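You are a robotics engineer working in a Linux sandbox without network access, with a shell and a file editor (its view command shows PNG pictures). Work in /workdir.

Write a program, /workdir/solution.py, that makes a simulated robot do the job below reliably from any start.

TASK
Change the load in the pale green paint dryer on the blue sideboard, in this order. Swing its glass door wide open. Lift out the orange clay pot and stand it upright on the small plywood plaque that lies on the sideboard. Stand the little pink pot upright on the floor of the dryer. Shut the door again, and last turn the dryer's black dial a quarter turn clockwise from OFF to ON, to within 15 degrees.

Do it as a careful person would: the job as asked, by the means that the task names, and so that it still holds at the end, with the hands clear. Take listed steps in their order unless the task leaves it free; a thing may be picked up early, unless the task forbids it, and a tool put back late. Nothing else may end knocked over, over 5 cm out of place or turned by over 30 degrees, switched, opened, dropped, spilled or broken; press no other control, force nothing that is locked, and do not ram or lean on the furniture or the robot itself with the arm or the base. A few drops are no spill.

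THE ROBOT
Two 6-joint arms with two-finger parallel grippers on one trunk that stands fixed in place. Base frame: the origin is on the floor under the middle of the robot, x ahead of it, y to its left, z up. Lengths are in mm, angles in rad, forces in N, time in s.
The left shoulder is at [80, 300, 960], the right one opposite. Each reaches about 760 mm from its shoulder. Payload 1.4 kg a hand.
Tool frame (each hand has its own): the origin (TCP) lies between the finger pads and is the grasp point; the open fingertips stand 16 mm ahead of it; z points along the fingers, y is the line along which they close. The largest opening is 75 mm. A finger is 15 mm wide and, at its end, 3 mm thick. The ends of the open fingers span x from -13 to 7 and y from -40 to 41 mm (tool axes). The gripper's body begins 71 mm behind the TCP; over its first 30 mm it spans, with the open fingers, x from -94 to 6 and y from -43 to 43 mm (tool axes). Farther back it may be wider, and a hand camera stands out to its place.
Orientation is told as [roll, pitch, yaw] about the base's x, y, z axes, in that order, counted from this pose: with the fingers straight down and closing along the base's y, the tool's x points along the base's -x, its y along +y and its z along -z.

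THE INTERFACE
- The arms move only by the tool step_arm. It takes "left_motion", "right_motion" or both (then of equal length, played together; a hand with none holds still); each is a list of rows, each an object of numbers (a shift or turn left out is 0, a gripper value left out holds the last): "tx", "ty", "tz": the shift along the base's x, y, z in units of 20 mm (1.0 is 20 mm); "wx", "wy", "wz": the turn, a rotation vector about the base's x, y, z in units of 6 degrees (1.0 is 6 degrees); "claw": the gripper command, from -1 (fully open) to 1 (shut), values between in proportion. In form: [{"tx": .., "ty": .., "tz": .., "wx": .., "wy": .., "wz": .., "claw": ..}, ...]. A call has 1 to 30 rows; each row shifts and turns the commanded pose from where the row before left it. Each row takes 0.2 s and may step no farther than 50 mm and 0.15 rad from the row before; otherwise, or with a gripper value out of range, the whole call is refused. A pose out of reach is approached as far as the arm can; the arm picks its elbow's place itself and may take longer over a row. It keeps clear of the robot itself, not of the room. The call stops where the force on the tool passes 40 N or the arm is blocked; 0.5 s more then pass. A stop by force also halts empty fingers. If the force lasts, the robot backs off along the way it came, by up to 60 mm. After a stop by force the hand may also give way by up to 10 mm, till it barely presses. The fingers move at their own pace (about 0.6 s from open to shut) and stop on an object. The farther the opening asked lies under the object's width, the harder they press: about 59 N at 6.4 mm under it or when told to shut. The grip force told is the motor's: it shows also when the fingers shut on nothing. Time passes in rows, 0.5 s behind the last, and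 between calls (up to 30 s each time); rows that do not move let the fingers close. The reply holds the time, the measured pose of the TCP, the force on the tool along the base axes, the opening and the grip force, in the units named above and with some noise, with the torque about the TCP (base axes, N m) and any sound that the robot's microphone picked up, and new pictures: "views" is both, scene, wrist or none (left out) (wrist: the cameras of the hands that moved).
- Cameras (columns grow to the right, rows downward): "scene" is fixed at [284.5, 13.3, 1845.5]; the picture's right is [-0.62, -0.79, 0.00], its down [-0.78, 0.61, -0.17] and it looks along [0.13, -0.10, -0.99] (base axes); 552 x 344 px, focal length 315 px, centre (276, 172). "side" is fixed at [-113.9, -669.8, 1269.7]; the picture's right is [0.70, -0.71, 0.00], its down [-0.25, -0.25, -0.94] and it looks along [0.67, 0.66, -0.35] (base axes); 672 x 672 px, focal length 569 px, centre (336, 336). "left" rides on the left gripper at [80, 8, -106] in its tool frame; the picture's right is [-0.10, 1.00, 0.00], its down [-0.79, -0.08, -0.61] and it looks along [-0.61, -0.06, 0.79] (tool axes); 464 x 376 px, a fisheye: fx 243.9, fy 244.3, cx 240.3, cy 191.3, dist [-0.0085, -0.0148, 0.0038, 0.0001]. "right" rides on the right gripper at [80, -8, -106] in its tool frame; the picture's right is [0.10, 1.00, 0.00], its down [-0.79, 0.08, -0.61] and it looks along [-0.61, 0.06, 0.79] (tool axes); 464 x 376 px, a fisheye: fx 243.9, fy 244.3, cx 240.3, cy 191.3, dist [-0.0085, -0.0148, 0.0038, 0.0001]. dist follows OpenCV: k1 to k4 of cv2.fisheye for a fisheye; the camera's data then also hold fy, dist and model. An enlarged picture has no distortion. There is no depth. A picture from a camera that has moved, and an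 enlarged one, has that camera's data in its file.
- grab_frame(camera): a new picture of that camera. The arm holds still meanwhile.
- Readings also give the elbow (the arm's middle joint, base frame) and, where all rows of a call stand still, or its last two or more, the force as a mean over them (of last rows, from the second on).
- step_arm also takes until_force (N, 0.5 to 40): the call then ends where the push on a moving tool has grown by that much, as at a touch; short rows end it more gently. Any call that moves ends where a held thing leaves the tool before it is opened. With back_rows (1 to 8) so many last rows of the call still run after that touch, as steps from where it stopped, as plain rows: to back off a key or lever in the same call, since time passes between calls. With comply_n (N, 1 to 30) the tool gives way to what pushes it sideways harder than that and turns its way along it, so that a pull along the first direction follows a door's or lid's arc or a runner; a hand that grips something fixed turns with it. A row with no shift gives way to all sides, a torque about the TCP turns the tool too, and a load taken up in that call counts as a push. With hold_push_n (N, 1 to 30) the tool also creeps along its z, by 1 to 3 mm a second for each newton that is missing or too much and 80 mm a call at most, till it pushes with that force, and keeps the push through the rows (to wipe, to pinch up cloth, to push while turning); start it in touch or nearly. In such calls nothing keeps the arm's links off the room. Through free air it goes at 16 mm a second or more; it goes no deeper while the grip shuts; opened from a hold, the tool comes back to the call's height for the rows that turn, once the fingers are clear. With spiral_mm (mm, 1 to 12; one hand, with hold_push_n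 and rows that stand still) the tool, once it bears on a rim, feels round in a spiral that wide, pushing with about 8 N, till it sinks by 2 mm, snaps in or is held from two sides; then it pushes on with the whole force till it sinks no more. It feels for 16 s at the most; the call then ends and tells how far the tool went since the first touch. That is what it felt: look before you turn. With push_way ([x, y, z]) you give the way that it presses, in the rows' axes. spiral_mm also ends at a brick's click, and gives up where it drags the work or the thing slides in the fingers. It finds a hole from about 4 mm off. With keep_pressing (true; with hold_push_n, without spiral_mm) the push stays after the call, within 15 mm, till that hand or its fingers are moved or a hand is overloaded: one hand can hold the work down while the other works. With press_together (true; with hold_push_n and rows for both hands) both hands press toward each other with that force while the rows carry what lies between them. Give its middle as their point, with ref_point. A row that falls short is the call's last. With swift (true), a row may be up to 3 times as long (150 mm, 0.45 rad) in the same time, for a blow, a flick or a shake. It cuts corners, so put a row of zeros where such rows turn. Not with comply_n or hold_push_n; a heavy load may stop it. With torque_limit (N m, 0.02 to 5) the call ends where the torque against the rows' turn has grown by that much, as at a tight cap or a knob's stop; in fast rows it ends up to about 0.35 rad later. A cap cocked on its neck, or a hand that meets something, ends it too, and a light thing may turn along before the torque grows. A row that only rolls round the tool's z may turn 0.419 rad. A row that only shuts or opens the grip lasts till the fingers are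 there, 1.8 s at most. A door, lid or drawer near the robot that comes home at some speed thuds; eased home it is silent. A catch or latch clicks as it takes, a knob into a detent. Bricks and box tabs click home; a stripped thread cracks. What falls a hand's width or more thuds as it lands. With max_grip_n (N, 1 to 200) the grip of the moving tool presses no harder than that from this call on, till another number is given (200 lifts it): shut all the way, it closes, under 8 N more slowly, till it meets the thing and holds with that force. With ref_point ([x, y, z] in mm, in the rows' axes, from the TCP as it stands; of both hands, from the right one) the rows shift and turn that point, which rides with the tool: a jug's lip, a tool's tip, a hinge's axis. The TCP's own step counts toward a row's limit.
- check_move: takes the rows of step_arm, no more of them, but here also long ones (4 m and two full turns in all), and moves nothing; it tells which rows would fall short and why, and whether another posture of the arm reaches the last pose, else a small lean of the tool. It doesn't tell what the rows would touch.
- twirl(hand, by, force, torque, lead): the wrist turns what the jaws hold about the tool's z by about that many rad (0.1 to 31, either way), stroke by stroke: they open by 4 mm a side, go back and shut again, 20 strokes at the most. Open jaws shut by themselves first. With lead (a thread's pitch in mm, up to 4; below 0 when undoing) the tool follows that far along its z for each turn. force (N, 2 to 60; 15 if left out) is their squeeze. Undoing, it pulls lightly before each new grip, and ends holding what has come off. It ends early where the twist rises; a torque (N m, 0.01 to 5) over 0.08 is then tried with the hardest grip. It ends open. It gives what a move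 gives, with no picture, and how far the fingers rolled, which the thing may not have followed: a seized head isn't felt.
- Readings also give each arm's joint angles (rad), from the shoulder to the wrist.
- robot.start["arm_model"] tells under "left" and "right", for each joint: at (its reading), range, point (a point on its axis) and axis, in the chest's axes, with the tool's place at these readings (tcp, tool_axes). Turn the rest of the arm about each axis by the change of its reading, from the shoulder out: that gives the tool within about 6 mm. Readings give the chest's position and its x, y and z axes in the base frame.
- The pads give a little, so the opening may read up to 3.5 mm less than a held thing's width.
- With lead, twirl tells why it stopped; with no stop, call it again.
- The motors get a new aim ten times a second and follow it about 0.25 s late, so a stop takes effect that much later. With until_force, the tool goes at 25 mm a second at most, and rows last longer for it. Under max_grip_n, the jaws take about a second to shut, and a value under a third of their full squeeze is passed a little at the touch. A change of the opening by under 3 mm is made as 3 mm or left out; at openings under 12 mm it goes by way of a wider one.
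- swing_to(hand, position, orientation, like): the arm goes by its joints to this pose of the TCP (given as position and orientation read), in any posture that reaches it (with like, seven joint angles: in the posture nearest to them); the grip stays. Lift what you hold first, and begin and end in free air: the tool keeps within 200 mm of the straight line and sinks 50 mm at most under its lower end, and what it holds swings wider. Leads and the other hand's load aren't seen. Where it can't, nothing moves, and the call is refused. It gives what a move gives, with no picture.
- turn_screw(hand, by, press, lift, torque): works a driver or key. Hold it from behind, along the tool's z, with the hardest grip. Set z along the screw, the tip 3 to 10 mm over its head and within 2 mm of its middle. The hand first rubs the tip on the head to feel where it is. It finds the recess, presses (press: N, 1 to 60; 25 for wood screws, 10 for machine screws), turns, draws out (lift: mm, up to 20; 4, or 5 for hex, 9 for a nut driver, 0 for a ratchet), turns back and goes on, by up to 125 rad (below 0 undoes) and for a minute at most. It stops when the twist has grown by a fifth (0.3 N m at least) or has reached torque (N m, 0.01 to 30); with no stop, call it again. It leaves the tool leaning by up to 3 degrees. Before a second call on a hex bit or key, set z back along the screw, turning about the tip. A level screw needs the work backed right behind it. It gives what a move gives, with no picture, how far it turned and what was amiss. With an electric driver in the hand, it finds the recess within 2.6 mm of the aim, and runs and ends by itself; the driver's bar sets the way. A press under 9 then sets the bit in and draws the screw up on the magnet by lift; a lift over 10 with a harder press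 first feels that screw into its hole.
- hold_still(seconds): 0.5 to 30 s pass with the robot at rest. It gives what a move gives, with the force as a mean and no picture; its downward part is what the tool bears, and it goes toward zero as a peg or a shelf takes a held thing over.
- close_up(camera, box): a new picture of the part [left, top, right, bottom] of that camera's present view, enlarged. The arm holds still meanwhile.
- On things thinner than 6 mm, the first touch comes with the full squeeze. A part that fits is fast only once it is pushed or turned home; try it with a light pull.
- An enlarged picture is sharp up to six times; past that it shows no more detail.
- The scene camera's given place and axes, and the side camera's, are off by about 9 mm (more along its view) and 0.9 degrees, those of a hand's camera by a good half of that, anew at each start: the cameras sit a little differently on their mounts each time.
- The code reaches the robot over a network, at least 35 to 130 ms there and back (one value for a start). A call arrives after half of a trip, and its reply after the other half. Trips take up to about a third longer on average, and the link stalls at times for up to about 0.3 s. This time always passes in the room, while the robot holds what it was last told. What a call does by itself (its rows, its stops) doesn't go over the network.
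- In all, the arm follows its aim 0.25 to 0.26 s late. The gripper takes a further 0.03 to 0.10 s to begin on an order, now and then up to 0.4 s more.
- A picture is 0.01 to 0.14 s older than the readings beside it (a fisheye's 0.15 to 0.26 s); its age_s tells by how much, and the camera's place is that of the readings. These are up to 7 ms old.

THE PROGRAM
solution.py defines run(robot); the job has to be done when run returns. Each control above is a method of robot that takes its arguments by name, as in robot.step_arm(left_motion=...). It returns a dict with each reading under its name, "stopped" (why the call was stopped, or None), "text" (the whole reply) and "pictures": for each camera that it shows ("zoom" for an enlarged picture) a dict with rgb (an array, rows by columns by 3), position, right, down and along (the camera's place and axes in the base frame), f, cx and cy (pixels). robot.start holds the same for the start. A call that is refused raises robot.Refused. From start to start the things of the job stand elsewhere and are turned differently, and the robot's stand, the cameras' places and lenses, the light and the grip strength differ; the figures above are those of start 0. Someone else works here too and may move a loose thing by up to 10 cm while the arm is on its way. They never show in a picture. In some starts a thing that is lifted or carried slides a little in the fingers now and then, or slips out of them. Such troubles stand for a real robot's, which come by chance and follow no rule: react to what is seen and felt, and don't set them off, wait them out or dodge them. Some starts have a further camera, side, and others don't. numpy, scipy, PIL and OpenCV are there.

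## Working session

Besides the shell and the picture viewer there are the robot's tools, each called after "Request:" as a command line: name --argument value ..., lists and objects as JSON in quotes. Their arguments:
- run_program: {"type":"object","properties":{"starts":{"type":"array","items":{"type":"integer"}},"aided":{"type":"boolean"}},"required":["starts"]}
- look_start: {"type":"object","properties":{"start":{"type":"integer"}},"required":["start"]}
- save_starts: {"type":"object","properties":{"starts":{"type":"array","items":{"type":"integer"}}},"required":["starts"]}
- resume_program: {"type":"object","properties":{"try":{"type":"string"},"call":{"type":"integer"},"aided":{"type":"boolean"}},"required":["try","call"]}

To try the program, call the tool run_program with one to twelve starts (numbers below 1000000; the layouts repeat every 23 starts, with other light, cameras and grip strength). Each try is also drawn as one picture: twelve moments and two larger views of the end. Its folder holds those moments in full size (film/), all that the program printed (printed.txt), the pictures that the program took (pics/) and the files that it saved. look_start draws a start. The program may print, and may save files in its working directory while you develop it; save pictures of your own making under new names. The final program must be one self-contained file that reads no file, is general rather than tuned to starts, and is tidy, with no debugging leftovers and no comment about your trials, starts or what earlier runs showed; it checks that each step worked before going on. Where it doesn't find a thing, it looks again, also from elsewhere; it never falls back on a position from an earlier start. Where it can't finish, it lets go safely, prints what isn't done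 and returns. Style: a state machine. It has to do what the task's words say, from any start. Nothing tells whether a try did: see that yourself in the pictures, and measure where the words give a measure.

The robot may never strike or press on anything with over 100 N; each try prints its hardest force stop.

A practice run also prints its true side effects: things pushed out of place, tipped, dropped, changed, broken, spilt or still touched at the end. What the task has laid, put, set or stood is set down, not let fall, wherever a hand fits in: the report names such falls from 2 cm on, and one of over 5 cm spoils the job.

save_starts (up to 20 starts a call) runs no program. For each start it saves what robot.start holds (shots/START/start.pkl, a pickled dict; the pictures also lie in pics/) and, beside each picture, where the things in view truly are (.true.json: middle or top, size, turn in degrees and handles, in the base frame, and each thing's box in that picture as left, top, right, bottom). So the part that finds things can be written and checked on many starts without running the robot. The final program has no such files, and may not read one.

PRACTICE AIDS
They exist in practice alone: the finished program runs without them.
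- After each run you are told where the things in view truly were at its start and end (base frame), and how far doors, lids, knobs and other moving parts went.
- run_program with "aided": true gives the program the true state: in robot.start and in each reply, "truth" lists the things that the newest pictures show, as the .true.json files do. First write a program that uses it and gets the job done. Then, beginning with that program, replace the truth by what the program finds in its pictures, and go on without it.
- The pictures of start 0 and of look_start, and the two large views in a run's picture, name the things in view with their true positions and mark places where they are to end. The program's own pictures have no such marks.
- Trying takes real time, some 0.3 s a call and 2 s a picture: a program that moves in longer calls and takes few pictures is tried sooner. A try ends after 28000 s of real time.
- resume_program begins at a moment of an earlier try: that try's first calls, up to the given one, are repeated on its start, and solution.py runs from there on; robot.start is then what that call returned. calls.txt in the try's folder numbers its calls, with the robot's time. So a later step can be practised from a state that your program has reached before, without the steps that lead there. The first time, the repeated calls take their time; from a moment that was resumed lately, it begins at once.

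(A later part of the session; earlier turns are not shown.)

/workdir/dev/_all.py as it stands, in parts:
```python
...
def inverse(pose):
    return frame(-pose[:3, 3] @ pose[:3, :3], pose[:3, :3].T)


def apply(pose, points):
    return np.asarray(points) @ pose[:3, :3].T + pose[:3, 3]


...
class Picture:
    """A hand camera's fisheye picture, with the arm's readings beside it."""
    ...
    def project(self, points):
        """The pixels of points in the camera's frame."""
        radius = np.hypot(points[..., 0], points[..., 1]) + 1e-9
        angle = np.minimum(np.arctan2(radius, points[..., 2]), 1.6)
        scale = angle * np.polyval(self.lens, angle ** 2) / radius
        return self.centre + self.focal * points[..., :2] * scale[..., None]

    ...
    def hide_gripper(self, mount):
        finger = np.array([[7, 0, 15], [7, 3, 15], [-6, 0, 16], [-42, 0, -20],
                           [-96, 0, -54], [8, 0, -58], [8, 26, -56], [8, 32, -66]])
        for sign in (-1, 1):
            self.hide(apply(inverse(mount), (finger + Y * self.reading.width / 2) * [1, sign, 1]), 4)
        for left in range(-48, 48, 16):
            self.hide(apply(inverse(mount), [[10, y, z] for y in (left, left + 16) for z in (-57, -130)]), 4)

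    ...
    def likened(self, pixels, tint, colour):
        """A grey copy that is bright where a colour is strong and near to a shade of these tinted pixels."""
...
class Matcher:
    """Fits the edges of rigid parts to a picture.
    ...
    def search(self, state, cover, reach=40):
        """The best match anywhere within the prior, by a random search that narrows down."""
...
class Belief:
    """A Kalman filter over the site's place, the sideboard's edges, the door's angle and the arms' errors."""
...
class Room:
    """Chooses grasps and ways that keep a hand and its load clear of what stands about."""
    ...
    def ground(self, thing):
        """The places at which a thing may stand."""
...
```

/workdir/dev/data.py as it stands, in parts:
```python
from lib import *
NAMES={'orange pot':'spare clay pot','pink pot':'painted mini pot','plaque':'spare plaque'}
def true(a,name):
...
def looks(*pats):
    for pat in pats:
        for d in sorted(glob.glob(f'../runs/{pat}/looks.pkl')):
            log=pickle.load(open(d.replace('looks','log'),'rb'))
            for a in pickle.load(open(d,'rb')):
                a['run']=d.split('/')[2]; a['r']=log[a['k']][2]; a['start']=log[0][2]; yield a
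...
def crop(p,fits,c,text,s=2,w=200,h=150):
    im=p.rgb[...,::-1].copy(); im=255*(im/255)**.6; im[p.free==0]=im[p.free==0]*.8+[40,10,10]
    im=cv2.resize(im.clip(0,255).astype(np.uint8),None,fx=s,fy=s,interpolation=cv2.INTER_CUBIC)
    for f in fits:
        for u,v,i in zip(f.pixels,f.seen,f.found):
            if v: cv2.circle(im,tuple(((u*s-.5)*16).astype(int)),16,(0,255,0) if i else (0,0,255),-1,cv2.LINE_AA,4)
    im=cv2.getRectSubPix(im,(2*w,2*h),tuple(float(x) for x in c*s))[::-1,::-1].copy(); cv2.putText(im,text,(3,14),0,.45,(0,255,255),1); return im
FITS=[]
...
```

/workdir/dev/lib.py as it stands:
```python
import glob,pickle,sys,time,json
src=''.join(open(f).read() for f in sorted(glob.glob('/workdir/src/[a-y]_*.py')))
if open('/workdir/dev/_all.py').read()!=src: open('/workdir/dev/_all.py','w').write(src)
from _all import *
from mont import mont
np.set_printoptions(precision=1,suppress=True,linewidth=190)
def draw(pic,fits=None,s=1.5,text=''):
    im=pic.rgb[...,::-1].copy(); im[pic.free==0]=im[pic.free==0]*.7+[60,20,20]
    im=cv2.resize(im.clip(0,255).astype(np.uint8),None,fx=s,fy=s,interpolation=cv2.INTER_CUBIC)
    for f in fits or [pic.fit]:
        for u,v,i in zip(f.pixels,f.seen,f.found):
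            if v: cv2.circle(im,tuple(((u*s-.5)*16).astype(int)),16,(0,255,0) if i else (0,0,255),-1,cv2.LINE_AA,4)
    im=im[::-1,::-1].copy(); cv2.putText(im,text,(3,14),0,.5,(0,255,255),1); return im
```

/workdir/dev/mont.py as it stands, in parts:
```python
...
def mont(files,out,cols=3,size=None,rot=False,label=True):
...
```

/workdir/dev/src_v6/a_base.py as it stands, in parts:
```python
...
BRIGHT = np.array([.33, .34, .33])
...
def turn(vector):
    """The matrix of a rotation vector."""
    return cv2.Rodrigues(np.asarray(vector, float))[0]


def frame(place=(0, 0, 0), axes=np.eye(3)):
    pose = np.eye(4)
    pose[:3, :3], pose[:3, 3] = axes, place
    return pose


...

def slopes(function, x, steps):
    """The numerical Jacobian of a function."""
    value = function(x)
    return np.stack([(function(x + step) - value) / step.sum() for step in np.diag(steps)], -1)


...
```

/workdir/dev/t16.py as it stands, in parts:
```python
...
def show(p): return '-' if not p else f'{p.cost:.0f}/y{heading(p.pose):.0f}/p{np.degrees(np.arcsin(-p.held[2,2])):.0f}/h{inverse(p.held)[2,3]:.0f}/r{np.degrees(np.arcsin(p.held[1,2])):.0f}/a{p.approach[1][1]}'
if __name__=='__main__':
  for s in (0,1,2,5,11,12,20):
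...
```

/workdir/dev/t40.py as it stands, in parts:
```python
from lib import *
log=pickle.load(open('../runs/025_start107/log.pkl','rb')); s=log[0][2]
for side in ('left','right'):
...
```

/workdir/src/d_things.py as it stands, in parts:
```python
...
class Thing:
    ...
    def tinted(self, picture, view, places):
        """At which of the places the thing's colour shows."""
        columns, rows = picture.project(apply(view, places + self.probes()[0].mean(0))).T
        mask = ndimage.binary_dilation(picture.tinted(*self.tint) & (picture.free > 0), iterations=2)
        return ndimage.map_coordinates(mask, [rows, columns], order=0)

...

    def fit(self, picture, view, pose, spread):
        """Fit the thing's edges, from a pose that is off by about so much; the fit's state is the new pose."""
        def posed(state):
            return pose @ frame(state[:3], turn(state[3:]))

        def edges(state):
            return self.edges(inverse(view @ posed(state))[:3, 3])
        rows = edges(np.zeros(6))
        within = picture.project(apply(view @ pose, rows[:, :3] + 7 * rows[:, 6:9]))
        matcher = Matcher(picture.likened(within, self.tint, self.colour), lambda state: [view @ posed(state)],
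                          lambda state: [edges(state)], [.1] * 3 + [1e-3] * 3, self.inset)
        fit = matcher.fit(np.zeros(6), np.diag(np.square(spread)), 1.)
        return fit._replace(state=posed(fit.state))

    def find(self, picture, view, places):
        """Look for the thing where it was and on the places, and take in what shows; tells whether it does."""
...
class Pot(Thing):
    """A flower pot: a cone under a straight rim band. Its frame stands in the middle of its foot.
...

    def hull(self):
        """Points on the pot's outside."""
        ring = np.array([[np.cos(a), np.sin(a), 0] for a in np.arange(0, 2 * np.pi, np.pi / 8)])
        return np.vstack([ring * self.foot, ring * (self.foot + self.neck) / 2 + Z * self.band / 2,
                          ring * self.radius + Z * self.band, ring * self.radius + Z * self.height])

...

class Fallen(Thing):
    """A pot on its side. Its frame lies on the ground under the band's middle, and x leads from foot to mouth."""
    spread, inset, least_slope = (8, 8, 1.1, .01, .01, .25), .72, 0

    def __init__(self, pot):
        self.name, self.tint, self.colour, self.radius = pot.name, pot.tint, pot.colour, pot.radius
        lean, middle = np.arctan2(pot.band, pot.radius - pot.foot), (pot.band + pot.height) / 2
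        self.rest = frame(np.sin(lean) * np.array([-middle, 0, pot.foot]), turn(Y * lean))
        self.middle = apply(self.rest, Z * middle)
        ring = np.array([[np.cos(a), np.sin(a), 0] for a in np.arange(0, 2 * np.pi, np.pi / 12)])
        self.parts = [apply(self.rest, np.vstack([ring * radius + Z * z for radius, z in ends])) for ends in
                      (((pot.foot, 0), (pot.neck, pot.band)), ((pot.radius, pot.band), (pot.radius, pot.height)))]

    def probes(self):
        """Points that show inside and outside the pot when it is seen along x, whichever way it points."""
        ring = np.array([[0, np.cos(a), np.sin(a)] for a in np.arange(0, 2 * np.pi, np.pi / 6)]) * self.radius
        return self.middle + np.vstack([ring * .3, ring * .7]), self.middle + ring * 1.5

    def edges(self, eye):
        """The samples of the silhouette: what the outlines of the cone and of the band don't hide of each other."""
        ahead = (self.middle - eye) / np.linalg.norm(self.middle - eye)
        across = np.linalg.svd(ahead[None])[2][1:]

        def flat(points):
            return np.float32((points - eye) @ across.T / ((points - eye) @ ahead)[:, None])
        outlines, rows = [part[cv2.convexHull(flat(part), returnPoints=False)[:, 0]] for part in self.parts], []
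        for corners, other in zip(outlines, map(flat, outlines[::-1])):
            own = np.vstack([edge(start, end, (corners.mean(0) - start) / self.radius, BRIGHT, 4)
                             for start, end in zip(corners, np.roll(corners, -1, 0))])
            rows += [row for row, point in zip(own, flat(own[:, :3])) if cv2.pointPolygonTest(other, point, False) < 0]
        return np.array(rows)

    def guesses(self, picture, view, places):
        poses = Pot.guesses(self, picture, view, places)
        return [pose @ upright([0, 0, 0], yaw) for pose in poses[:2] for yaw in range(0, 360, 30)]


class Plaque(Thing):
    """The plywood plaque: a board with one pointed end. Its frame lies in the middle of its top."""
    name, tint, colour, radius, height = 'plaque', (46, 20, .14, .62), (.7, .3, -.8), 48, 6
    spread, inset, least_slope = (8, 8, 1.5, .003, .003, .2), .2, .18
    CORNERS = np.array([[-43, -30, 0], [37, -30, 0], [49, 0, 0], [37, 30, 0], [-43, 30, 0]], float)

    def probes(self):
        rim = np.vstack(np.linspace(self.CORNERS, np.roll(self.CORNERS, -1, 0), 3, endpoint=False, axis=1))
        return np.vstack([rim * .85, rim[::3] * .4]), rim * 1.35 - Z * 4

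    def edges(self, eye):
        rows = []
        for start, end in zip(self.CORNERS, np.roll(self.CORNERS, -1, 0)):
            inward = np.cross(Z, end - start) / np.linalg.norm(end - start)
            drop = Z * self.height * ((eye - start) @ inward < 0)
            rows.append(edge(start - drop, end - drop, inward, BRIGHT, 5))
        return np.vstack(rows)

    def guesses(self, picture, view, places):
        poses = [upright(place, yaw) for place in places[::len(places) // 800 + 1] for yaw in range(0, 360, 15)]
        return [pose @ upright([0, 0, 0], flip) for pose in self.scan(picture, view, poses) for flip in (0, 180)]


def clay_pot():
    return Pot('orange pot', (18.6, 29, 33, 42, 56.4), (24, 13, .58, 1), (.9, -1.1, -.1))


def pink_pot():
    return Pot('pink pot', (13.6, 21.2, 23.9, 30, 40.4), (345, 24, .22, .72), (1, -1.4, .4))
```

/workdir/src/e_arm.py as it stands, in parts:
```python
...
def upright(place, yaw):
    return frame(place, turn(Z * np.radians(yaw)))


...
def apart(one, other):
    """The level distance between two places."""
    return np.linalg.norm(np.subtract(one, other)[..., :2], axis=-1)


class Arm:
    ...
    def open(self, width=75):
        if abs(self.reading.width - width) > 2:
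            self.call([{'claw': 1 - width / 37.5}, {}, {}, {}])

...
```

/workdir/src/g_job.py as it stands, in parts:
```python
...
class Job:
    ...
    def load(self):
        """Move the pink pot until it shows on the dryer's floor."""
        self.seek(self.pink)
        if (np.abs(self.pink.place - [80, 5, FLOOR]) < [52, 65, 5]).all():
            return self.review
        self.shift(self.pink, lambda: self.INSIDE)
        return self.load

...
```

```bash
cd /workdir/dev; cat data.py; cat > t41.py <<'E'
from data import *
import re
ims=[]
for d in sorted(glob.glob(sys.argv[1])):
    log=pickle.load(open(d+'/log.pkl','rb')); looks={l['k']:l for l in pickle.load(open(d+'/looks.pkl','rb'))}
    for l in open(d+'/notes.txt'):
        m=re.match(r'\[(\d+) \d+s\] (SHOT (\w+)|LIES)',l)
        if not m: continue
        if m.group(3) is None: name='orange' if 'HARNESS sill orange' in open(d+'/notes.txt').read() or 'HARNESS side orange' in open(d+'/notes.txt').read() else 'pink'
        k=int(m.group(1)); L=looks[k]
        B=Belief(log[0][2]); B.state=L['state']; p=Picture(log[k][2],L['side']); p.hide_gripper(L['M'])
        pot=clay_pot() if name=='orange' else pink_pot(); room=Room(B,[pot],Plaque())
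        t=L['T']['spare clay pot' if name=='orange' else 'painted mini pot']; true=np.r_[np.array(t['centre'][:2])-L['O'][:2],0]
        view=inverse(L['C']); places=room.ground(pot); places=places[apart(places,true)<220]
        FITS.clear(); up=pot.find(p,view,places); uf=max(FITS,key=lambda f:f.found.sum(),default=None)
        FITS.clear(); t0=time.time(); F=pot.fallen; ok=F.find(p,view,places); t0=time.time()-t0
        f=max(FITS,key=lambda f:f.found.sum(),default=None)
        eye=L['C'][:3,3]; el=np.degrees(np.arctan2(eye[2]-27,apart(eye,true)))
        txt=f"{d[-2:]} {k} {name[0]} t{t['tilt']} el{el:.0f} up{int(up)} {uf and uf.found.sum()}/{uf and uf.seen.sum()} F{int(ok)} {f and f.found.sum()}/{f and f.seen.sum()}"
        if ok: txt+=f" yaw{F.yaw%360:.0f} e{(apply(upright(F.place,F.yaw)@F.rest,Z*pot.height/2)-true)[:2]}"
        print(txt,'%.1fs'%t0,'tyaw',t['yaw'],'dist %.0f'%np.linalg.norm(eye-true))
        if f is not None: ims.append(crop(p,[f],p.project(apply(view,true+25*Z)),txt[:22],1.6,70,60))
mont(ims[::max(1,-(-len(ims)//48))],'fall.png',8)
E
python t41.py '../runs/027_*'
```

```text
from lib import *
NAMES={'orange pot':'spare clay pot','pink pot':'painted mini pot','plaque':'spare plaque'}
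def true(a,name):
    t=a['T'].get(NAMES[name])
    if not t: return None
    p=np.r_[np.array(t['centre'][:2])-a['O'][:2],t['foot_top_z'][name=='plaque']-800]
    d=a['T']['dryer dial']['pivot']; p[:2]-=(np.array(d)+[0,130,-80]-a['O'])[:2]
    if name=='plaque': y=np.radians(t['yaw']); p-=[3*np.cos(y),3*np.sin(y),0]
    return p
def looks(*pats):
    for pat in pats:
        for d in sorted(glob.glob(f'../runs/{pat}/looks.pkl')):
            log=pickle.load(open(d.replace('looks','log'),'rb'))
            for a in pickle.load(open(d,'rb')):
                a['run']=d.split('/')[2]; a['r']=log[a['k']][2]; a['start']=log[0][2]; yield a
def pic(a):
    p=Picture(a['r'],a['side']); p.hide_gripper(a['M']); return p
def crop(p,fits,c,text,s=2,w=200,h=150):
    im=p.rgb[...,::-1].copy(); im=255*(im/255)**.6; im[p.free==0]=im[p.free==0]*.8+[40,10,10]
    im=cv2.resize(im.clip(0,255).astype(np.uint8),None,fx=s,fy=s,interpolation=cv2.INTER_CUBIC)
    for f in fits:
        for u,v,i in zip(f.pixels,f.seen,f.found):
            if v: cv2.circle(im,tuple(((u*s-.5)*16).astype(int)),16,(0,255,0) if i else (0,0,255),-1,cv2.LINE_AA,4)
    im=cv2.getRectSubPix(im,(2*w,2*h),tuple(float(x) for x in c*s))[::-1,::-1].copy(); cv2.putText(im,text,(3,14),0,.45,(0,255,255),1); return im
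FITS=[]
_f=Matcher.fit
def _g(self,*a,**k):
    r=_f(self,*a,**k); FITS.append(r); return r
Matcher.fit=_g
t0 45 o t73 el19 up0 17/56 F1 48/54 yaw195 e[-5.9  5.7] 0.8s tyaw 87.0 dist 231
t0 47 o t73 el27 up0 24/54 F1 50/57 yaw179 e[-5.1 -3.6] 0.8s tyaw 87.0 dist 279
t0 49 o t73 el27 up0 20/54 F1 49/55 yaw178 e[-6.4 -3.9] 0.7s tyaw 87.0 dist 374
t0 51 o t73 el3 up0 22/51 F0 23/69 0.9s tyaw 87.0 dist 215
t0 54 o t73 el20 up0 22/56 F1 49/54 yaw191 e[-4.   3.3] 0.8s tyaw 87.0 dist 227
t0 56 o t73 el46 up0 26/48 F1 47/59 yaw183 e[-2.1  1.2] 0.4s tyaw 87.0 dist 427
t0 58 o t73 el4 up0 17/51 F1 38/56 yaw3 e[-13.5 -11.4] 0.8s tyaw 87.0 dist 200
t1 90 p t73 el14 up0 25/48 F1 32/44 yaw161 e[-3.2 -1.7] 0.7s tyaw -97.0 dist 227
t1 92 p t73 el27 up0 22/46 F1 41/41 yaw172 e[-2.7 -2.5] 0.4s tyaw -97.0 dist 277
t1 94 p t73 el28 up0 16/46 F1 31/40 yaw168 e[-4.3 -2.2] 0.3s tyaw -97.0 dist 350
t1 96 p t73 el2 up0 20/50 F1 32/38 yaw165 e[4.6 3.9] 0.7s tyaw -97.0 dist 202
t1 99 p t73 el50 up0 25/40 F1 32/46 yaw81 e[-14.    2.6] 0.3s tyaw -97.0 dist 402
t1 101 p t73 el25 up0 15/46 F1 27/30 yaw202 e[-8.2  8.2] 0.4s tyaw -97.0 dist 196
t1 103 p t73 el51 up0 20/42 F1 31/35 yaw166 e[-0.9 -0. ] 0.4s tyaw -97.0 dist 276
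t1 105 p t73 el5 up0 15/50 F1 26/30 yaw137 e[-6.2 -5. ] 0.8s tyaw -97.0 dist 202
t2 96 p t0 el16 up1 48/48 F0 25/42 0.7s tyaw -92.0 dist 307
t2 98 p t0 el26 up1 46/46 F1 32/40 yaw41 e[0.4 1.6] 0.7s tyaw -92.0 dist 282
t2 100 p t0 el26 up1 44/46 F1 32/41 yaw32 e[-1.5  0.6] 0.4s tyaw -92.0 dist 374
t2 102 p t0 el3 up1 49/50 F0 16/45 0.6s tyaw -92.0 dist 211
t2 105 p t0 el47 up1 40/42 F1 36/44 yaw351 e[0.9 0.7] 0.3s tyaw -92.0 dist 425
t2 107 p t0 el20 up1 48/48 F1 28/40 yaw359 e[-1.4  1.4] 0.6s tyaw -92.0 dist 227
t2 109 p t0 el50 up1 33/40 F1 29/44 yaw341 e[0.5 0.6] 0.3s tyaw -92.0 dist 282
t2 111 p t0 el4 up1 50/50 F0 23/44 0.6s tyaw -92.0 dist 215
t3 84 p t0 el18 up1 48/48 F1 27/39 yaw33 e[1.7 1.4] 0.7s tyaw -139.0 dist 282
t3 86 p t0 el28 up1 45/46 F1 32/42 yaw34 e[2.  2.7] 0.7s tyaw -139.0 dist 262
t3 88 p t0 el27 up1 42/46 F1 31/40 yaw31 e[1.6 2.5] 0.7s tyaw -139.0 dist 346
t3 90 p t0 el4 up1 50/50 F0 21/45 0.7s tyaw -139.0 dist 198
t3 93 p t0 el48 up1 41/42 F1 38/44 yaw351 e[3.2 3.3] 0.4s tyaw -139.0 dist 419
t3 95 p t0 el22 up1 46/46 F0 26/40 0.7s tyaw -139.0 dist 220
t3 97 p t0 el4 up1 48/50 F0 16/40 0.7s tyaw -139.0 dist 209
t4 78 p t71 el19 up0 29/48 F1 33/36 yaw179 e[-3.2 -2.6] 0.7s tyaw 90.0 dist 218
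t4 80 p t71 el27 up0 23/46 F1 31/36 yaw177 e[-1.  -0.5] 0.3s tyaw 90.0 dist 276
t4 82 p t71 el28 up1 31/46 F1 30/46 yaw124 e[-0.4  3.8] 0.7s tyaw 90.0 dist 345
t4 84 p t71 el3 up0 27/50 F1 27/36 yaw169 e[10.4  3.6] 0.7s tyaw 90.0 dist 208
t4 87 p t71 el21 up0 22/46 F1 29/46 yaw159 e[-4.1 -4.3] 0.7s tyaw 90.0 dist 237
t4 89 p t71 el46 up1 30/42 F1 32/34 yaw178 e[ 1.7 -0.7] 0.4s tyaw 90.0 dist 437
t4 91 p t71 el6 up0 23/48 F1 29/39 yaw309 e[ 26.1 -12.2] 0.7s tyaw 90.0 dist 216
t5 91 p t71 el22 up0 22/46 F1 29/32 yaw188 e[-2.3 -2.2] 0.7s tyaw -108.0 dist 218
t5 93 p t71 el27 up0 24/46 F1 28/45 yaw189 e[-2.4 -2.5] 0.7s tyaw -108.0 dist 268
t5 95 p t71 el28 up0 28/46 F1 32/41 yaw252 e[-14.5   9. ] 0.3s tyaw -108.0 dist 334
t5 97 p t71 el3 up0 26/50 F1 27/29 yaw181 e[ 0.5 -1.5] 0.7s tyaw -108.0 dist 203
t5 100 p t71 el22 up0 26/46 F1 26/31 yaw189 e[-2.5  1. ] 0.7s tyaw -108.0 dist 211
t5 102 p t71 el47 up1 32/42 F1 36/42 yaw87 e[-6.1 -4.9] 0.3s tyaw -108.0 dist 411
t5 104 p t71 el52 up0 23/40 F1 38/39 yaw187 e[ 0.6 -0.1] 0.3s tyaw -108.0 dist 270
t5 106 p t71 el6 up0 22/48 F1 27/39 yaw201 e[14.7 -6.4] 0.7s tyaw -108.0 dist 197
t6 40 o t72 el20 up0 17/56 F1 47/54 yaw159 e[-3.6 -8.1] 0.8s tyaw 90.0 dist 212
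t6 42 o t72 el26 up0 25/54 F1 45/61 yaw187 e[-4.2  4.5] 0.8s tyaw 90.0 dist 266
t6 44 o t72 el20 up0 22/56 F1 49/55 yaw189 e[-2.9  2.5] 0.9s tyaw 90.0 dist 219
t6 46 o t72 el46 up0 29/48 F1 53/61 yaw187 e[-1.3  1.7] 0.4s tyaw 90.0 dist 422
t6 48 o t72 el3 up0 26/58 F1 56/60 yaw309 e[-1.9  1.9] 0.9s tyaw -136.0 dist 227
t6 51 o t72 el29 up0 24/54 F1 58/68 yaw310 e[-1.6  1.2] 0.9s tyaw -136.0 dist 330
t6 53 o t72 el4 up0 30/58 F1 55/66 yaw313 e[1. 1.] 0.9s tyaw -136.0 dist 199
t7 125 p t71 el18 up0 26/48 F1 28/32 yaw185 e[-4.1 -5.2] 0.8s tyaw 11.0 dist 211
t7 127 p t71 el30 up0 20/46 F1 27/45 yaw174 e[-0.4 -4. ] 0.4s tyaw 11.0 dist 275
t7 129 p t71 el30 up1 30/46 F1 31/36 yaw171 e[-7.  -7.5] 0.4s tyaw 11.0 dist 346
t7 131 p t71 el5 up0 19/48 F1 27/32 yaw169 e[ 9.9 -1.7] 0.8s tyaw 11.0 dist 204
t7 134 p t71 el18 up0 28/48 F1 27/44 yaw201 e[-7.3  4. ] 0.8s tyaw 11.0 dist 230
t7 136 p t71 el45 up1 28/42 F1 32/40 yaw200 e[0.5 0.5] 0.4s tyaw 11.0 dist 432
t7 138 p t71 el49 up1 29/40 F1 40/41 yaw194 e[0.5 0.5] 0.4s tyaw 11.0 dist 279
t7 140 p t71 el3 up0 31/50 F1 33/39 yaw199 e[ 4.4 -1.9] 0.7s tyaw 11.0 dist 205
```

View /workdir/dev/fall.png

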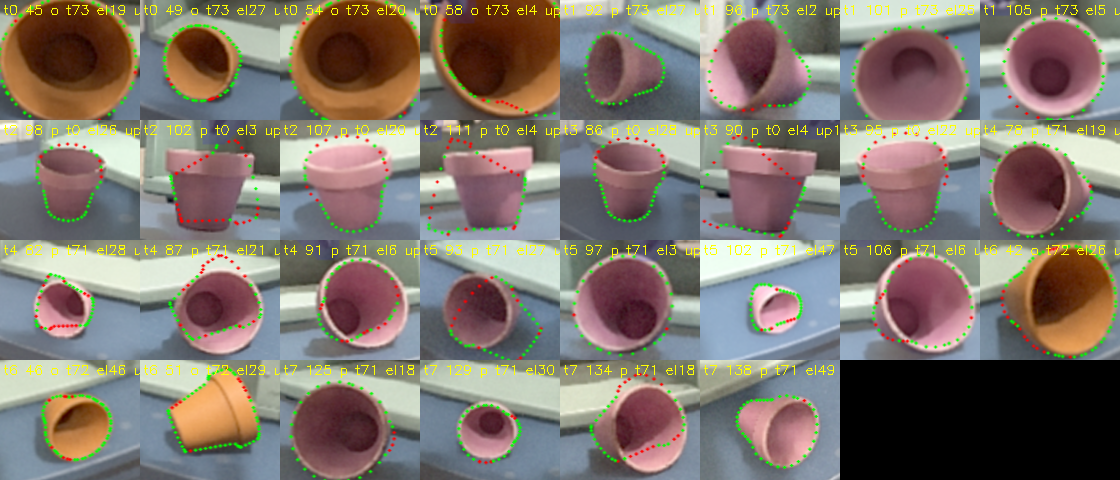

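```bash
cd /workdir; python3 - <<'E'
import re
def sub(f,a,b):
    s=open('src/'+f).read(); assert s.count(a)==1,(f,a,s.count(a)); open('src/'+f,'w').write(s.replace(a,b))
s=open('src/d_things.py').read()
a=s.index('class Fallen(Thing)'); b=s.index('class Plaque(Thing)')
s=s[:a]+'''class Fallen(Thing):
    """A pot on its side. Its frame lies on the ground under the band's middle, and x leads from foot to mouth."""
    spread, inset, least_slope = (8, 8, 1.1, .01, .01, .25), 0, 0

    def __init__(self, pot):
        self.name, self.tint, self.radius = pot.name, pot.tint, pot.radius
        lean, middle = np.arctan2(pot.band, pot.radius - pot.foot), (pot.band + pot.height) / 2
        self.rest = frame(np.sin(lean) * np.array([-middle, 0, pot.foot]), turn(Y * lean))
        self.middle, self.points = apply(self.rest, Z * middle), apply(self.rest, pot.hull(48))

    def probes(self):
        """Points that show inside and outside the pot when it is seen along x, whichever way it points."""
        ring = np.roll(circle(12), 1, 1) * self.radius
        return self.middle + np.vstack([ring * .3, ring * .7]), self.middle + ring * 1.5

    def edges(self, eye):
        """The samples of the silhouette: its outermost point in each direction across the view."""
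        ahead, rays = (self.middle - eye) / np.linalg.norm(self.middle - eye), self.points - eye
        outs = circle(48)[:, :2] @ np.linalg.svd([ahead])[2][1:]
        places = self.points[(outs @ rays.T / (rays @ ahead)).argmax(1)]
        return np.hstack([places, np.cross(ahead, outs), -outs, np.tile(BRIGHT, (len(outs), 1))])

    def shaded(self, picture, within):
        """The pot's mouth is full of shadows, so only its colour's outline counts."""
        picture = copy.copy(picture)
        mask = ndimage.binary_fill_holes(ndimage.binary_closing(picture.tinted(*self.tint), iterations=2))
        picture.rgb = ndimage.gaussian_filter(np.float32(100 * mask), 1)[..., None].repeat(3, 2)
        return picture

    def guesses(self, picture, view, places):
        poses = Pot.guesses(self, picture, view, places)
        return [pose @ upright([0, 0, 0], yaw) for pose in poses[:2] for yaw in range(0, 360, 30)]


'''+s[b:]
open('src/d_things.py','w').write(s)
sub('d_things.py','''    def hull(self):
        """Points on the pot's outside."""
        ring = np.array([[np.cos(a), np.sin(a), 0] for a in np.arange(0, 2 * np.pi, np.pi / 8)])
''','''    def hull(self, count=16):
        """Points on the pot's outside, so many to a ring."""
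        ring = circle(count)
''')
sub('d_things.py','''        matcher = Matcher(picture.likened(within, self.tint, self.colour), lambda state: [view @ posed(state)],
''','''        matcher = Matcher(self.shaded(picture, within), lambda state: [view @ posed(state)],
''')
sub('d_things.py','''    def fit(self, picture, view, pose, spread):''','''    def shaded(self, picture, within):
        return picture.likened(within, self.tint, self.colour)

    def fit(self, picture, view, pose, spread):''')
sub('a_base.py','''def slopes(''','''def circle(count):
    """So many points on the level unit circle."""
    angles = np.arange(count) * 2 * np.pi / count
    return np.c_[np.cos(angles), np.sin(angles), np.zeros(count)]


def slopes(''')
E
cd dev; sed -i "s/ims.append(crop(p,\[f\],\(.*\),txt\[:22\],1.6,70,60))/(setattr(p,'rgb',p.rgb*.7+.5*F.shaded(p,0).rgb),ims.append(crop(p,[f],\1,txt[:22],1.3,80,70)))/" t41.py; python t41.py '../runs/027_*' | cut -c1-90
```

```text
t0 45 o t73 el19 up0 17/56 F1 42/48 yaw149 e[-6.3 -7.7] 0.6s tyaw 87.0 dist 231
t0 47 o t73 el27 up0 24/54 F0 24/48 0.6s tyaw 87.0 dist 279
t0 49 o t73 el27 up0 20/54 F0 27/48 0.6s tyaw 87.0 dist 374
t0 51 o t73 el3 up0 22/51 F0 18/48 0.6s tyaw 87.0 dist 215
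t0 54 o t73 el20 up0 22/56 F1 40/48 yaw138 e[ -6. -12.] 0.6s tyaw 87.0 dist 227
t0 56 o t73 el46 up0 26/48 F0 26/48 0.3s tyaw 87.0 dist 427
t0 58 o t73 el4 up0 17/51 F1 30/44 yaw151 e[ 10.1 -15.5] 0.7s tyaw 87.0 dist 200
t1 90 p t73 el14 up0 25/48 F0 29/48 0.6s tyaw -97.0 dist 227
t1 92 p t73 el27 up0 22/46 F0 26/48 0.3s tyaw -97.0 dist 277
t1 94 p t73 el28 up0 16/46 F1 34/48 yaw184 e[-2.8 -2.1] 0.3s tyaw -97.0 dist 350
t1 96 p t73 el2 up0 20/50 F1 31/45 yaw164 e[6.8 6. ] 0.6s tyaw -97.0 dist 202
t1 99 p t73 el50 up0 25/40 F0 24/48 0.3s tyaw -97.0 dist 402
t1 101 p t73 el25 up0 15/46 F0 27/48 0.3s tyaw -97.0 dist 196
t1 103 p t73 el51 up0 20/42 F0 26/48 0.3s tyaw -97.0 dist 276
t1 105 p t73 el5 up0 15/50 F1 39/48 yaw163 e[ 6.1 -3. ] 0.6s tyaw -97.0 dist 202
t2 96 p t0 el16 up1 48/48 F0 26/48 0.6s tyaw -92.0 dist 307
t2 98 p t0 el26 up1 46/46 F1 35/48 yaw40 e[2.1 3.2] 0.5s tyaw -92.0 dist 282
t2 100 p t0 el26 up1 44/46 F0 26/48 0.3s tyaw -92.0 dist 374
t2 102 p t0 el3 up1 49/50 F0 16/43 0.6s tyaw -92.0 dist 211
t2 105 p t0 el47 up1 40/42 F1 36/48 yaw199 e[13.4  2.5] 0.3s tyaw -92.0 dist 425
t2 107 p t0 el20 up1 48/48 F0 31/48 0.6s tyaw -92.0 dist 227
t2 109 p t0 el50 up1 33/40 F0 31/48 0.3s tyaw -92.0 dist 282
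t2 111 p t0 el4 up1 50/50 F0 21/48 0.6s tyaw -92.0 dist 215
t3 84 p t0 el18 up1 48/48 F1 32/48 yaw37 e[6.1 6.9] 0.6s tyaw -139.0 dist 282
t3 86 p t0 el28 up1 45/46 F1 32/48 yaw31 e[6.3 5.7] 0.6s tyaw -139.0 dist 262
t3 88 p t0 el27 up1 42/46 F0 31/48 0.6s tyaw -139.0 dist 346
t3 90 p t0 el4 up1 50/50 F0 28/48 0.6s tyaw -139.0 dist 198
t3 93 p t0 el48 up1 41/42 F1 35/48 yaw192 e[17.3  3.6] 0.3s tyaw -139.0 dist 419
t3 95 p t0 el22 up1 46/46 F0 25/48 0.6s tyaw -139.0 dist 220
t3 97 p t0 el4 up1 48/50 F0 20/46 0.5s tyaw -139.0 dist 209
t4 78 p t71 el19 up0 29/48 F0 26/48 0.5s tyaw 90.0 dist 218
t4 80 p t71 el27 up0 23/46 F1 35/48 yaw184 e[-0.5 -0.3] 0.3s tyaw 90.0 dist 276
t4 82 p t71 el28 up1 31/46 F1 33/48 yaw181 e[1.7 0. ] 0.5s tyaw 90.0 dist 345
t4 84 p t71 el3 up0 27/50 F1 46/48 yaw179 e[12.3  5.2] 0.5s tyaw 90.0 dist 208
t4 87 p t71 el21 up0 22/46 F0 22/48 0.5s tyaw 90.0 dist 237
t4 89 p t71 el46 up1 30/42 F0 30/48 0.3s tyaw 90.0 dist 437
t4 91 p t71 el6 up0 23/48 F1 45/48 yaw179 e[11.8 -6.1] 0.5s tyaw 90.0 dist 216
t5 91 p t71 el22 up0 22/46 F0 27/48 0.5s tyaw -108.0 dist 218
t5 93 p t71 el27 up0 24/46 F0 28/48 0.5s tyaw -108.0 dist 268
t5 95 p t71 el28 up0 28/46 F0 22/48 0.3s tyaw -108.0 dist 334
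t5 97 p t71 el3 up0 26/50 F1 43/46 yaw196 e[10.6  6.2] 0.5s tyaw -108.0 dist 203
t5 100 p t71 el22 up0 26/46 F0 21/48 0.5s tyaw -108.0 dist 211
t5 102 p t71 el47 up1 32/42 F0 31/48 0.2s tyaw -108.0 dist 411
t5 104 p t71 el52 up0 23/40 F0 28/48 0.2s tyaw -108.0 dist 270
t5 106 p t71 el6 up0 22/48 F1 40/48 yaw247 e[ 29.8 -14.6] 0.5s tyaw -108.0 dist 197
t6 40 o t72 el20 up0 17/56 F1 37/48 yaw141 e[ -6.  -12.1] 0.5s tyaw 90.0 dist 212
t6 42 o t72 el26 up0 25/54 F0 31/48 0.5s tyaw 90.0 dist 266
t6 44 o t72 el20 up0 22/56 F1 35/48 yaw194 e[1.3 1.2] 0.5s tyaw 90.0 dist 219
t6 46 o t72 el46 up0 29/48 F1 35/48 yaw177 e[1.7 0.5] 0.2s tyaw 90.0 dist 422
t6 48 o t72 el3 up0 26/58 F1 37/48 yaw308 e[ 9.6 -4.6] 0.5s tyaw -136.0 dist 227
t6 51 o t72 el29 up0 24/54 F0 28/48 0.5s tyaw -136.0 dist 330
t6 53 o t72 el4 up0 30/58 F1 38/48 yaw271 e[28.3  9.2] 0.5s tyaw -136.0 dist 199
t7 125 p t71 el18 up0 26/48 F0 20/48 0.5s tyaw 11.0 dist 211
t7 127 p t71 el30 up0 20/46 F0 31/48 0.3s tyaw 11.0 dist 275
t7 129 p t71 el30 up1 30/46 F1 32/48 yaw190 e[ 0.1 -1.6] 0.2s tyaw 11.0 dist 346
t7 131 p t71 el5 up0 19/48 F1 45/45 yaw200 e[9.  5.1] 0.5s tyaw 11.0 dist 204
t7 134 p t71 el18 up0 28/48 F0 30/48 0.5s tyaw 11.0 dist 230
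t7 136 p t71 el45 up1 28/42 F1 48/48 yaw192 e[0.3 0.6] 0.3s tyaw 11.0 dist 432
t7 138 p t71 el49 up1 29/40 F1 44/48 yaw194 e[ 0.8 -0.1] 0.3s tyaw 11.0 dist 279
t7 140 p t71 el3 up0 31/50 F1 47/48 yaw205 e[12.1 -6.1] 0.5s tyaw 11.0 dist 205
```

View /workdir/dev/fall.png

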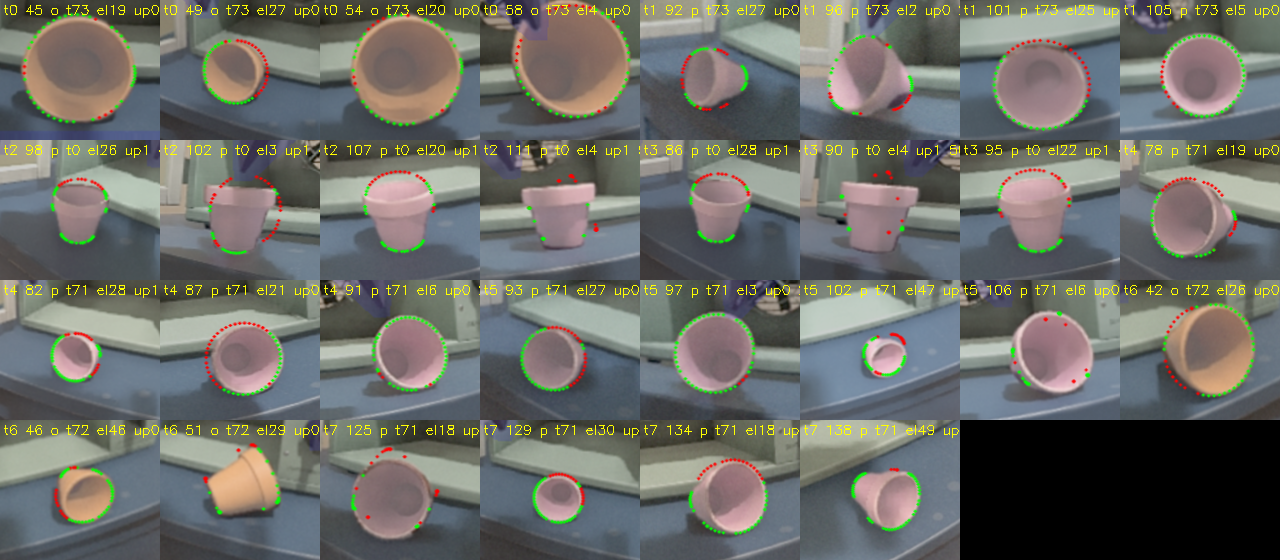

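```bash
cd /workdir/dev; cat > t42.py <<'E'
from data import *
import re
from multiprocessing import Pool
def cases(pat):
  for d in sorted(glob.glob(pat)):
    log=pickle.load(open(d+'/log.pkl','rb')); looks={l['k']:l for l in pickle.load(open(d+'/looks.pkl','rb'))}
    N=open(d+'/notes.txt').read(); name='orange' if re.search('HARNESS \w+ orange',N) else 'pink'
    for m in re.finditer(r'\[(\d+) \d+s\] (SHOT|LIES)',N):
        k=int(m.group(1)); yield d,k,name,log[0][2],log[k][2],looks[k]
C=list(cases('../runs/027_*'))
def variant(v):
    kind,inset=v[:2]
    Fallen.inset=inset
    if kind=='ring':
        def shaded(self,picture,within):
            mask=ndimage.binary_fill_holes(ndimage.binary_closing(picture.tinted(*self.tint),iterations=2))
            p=picture.likened(within,self.tint,self.colour); p.telling=ndimage.binary_dilation(mask,iterations=v[2])&~ndimage.binary_erosion(mask,iterations=v[3]); return p
        Fallen.shaded=shaded
    R=[]
    for d,k,name,start,r,L in C:
        B=Belief(start); B.state=L['state']; p=Picture(r,L['side']); p.hide_gripper(L['M'])
        pot=clay_pot() if name=='orange' else pink_pot(); room=Room(B,[pot],Plaque()); F=pot.fallen; F.colour=pot.colour
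        t=L['T']['spare clay pot' if name=='orange' else 'painted mini pot']; true=np.r_[np.array(t['centre'][:2])-L['O'][:2],0]
        view=inverse(L['C']); places=room.ground(pot); places=places[apart(places,true)<220]
        FITS.clear(); ok=F.find(p,view,places); f=max(FITS,key=lambda f:f.found.sum())
        eye=L['C'][:3,3]; el=np.degrees(np.arctan2(eye[2]-27,apart(eye,true)))
        R.append([t['tilt']>0,el,ok,f.found.mean(),apart(apply(upright(F.place,F.yaw)@F.rest,Z*pot.height/2),true) if ok else np.nan])
    R=np.array(R); L=R[R[:,0]>0]; U=R[R[:,0]==0]
    return f"{v} found {L[:,2].sum():.0f}/{len(L)} share {np.percentile(L[:,3]*100,[10,50,90])} err low {np.nanpercentile(L[L[:,1]<10,4],[50,90])} mid {np.nanpercentile(L[(L[:,1]>10)&(L[:,1]<40),4],[50,90])} high {np.nanpercentile(L[L[:,1]>40,4],[50,90])} | upright {U[:,2].sum():.0f}/{len(U)} {np.percentile(U[:,3]*100,[50,90])}"
if __name__=='__main__':
    V=eval(sys.argv[1])
    with Pool(min(8,len(V)),maxtasksperchild=1) as P:
        for s in P.imap(variant,V): print(s)
E
nproc; OMP_NUM_THREADS=1 python t42.py "[('mask',.7),('mask',1.2),('mask',1.7),('ring',.72,3,1),('ring',.72,3,2),('ring',.4,3,2),('ring',1.1,3,2),('ring',.72,4,3)]" 2>&1 | grep -v Warn
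```

```text
2
  N=open(d+'/notes.txt').read(); name='orange' if re.search('HARNESS \w+ orange',N) else 'pink'
('mask', 0.7) found 38/45 share [60.4 81.2 95.8] err low [ 8.2 25.3] mid [ 3.1 12.4] high [1.4 1.7] | upright 6/15 [60.4 78.3]
('mask', 1.2) found 42/45 share [ 68.3  87.5 100. ] err low [ 5.6 12.4] mid [ 4.1 10.3] high [1.5 3.4] | upright 7/15 [60.4 82.1]
('mask', 1.7) found 43/45 share [73.3 87.5 97.9] err low [ 2.7 14.1] mid [ 4.9 12.3] high [ 2.9 11.2] | upright 5/15 [62.5 79.2]
('ring', 0.72, 3, 1) found 43/45 share [79.2 89.6 97.9] err low [ 7.1 17.6] mid [ 4.5 11.6] high [0.9 2.2] | upright 6/15 [64.6 82.9]
('ring', 0.72, 3, 2) found 44/45 share [80.  89.6 97.9] err low [ 6.7 12.2] mid [ 4.2 11.2] high [1.6 2. ] | upright 6/15 [64.6 83.3]
('ring', 0.4, 3, 2) found 43/45 share [77.1 89.6 97.9] err low [ 8.8 15.2] mid [ 3.4 11. ] high [0.9 1.7] | upright 8/15 [66.7 79.2]
('ring', 1.1, 3, 2) found 44/45 share [77.1 89.6 95.8] err low [ 5.5 11.9] mid [ 4.8 11.8] high [1.1 9.2] | upright 6/15 [60.4 83.8]
('ring', 0.72, 4, 3) found 43/45 share [81.2 91.7 97.9] err low [ 6.6 16.1] mid [ 4.7 11.3] high [1.8 3.8] | upright 6/15 [64.6 84.6]
```

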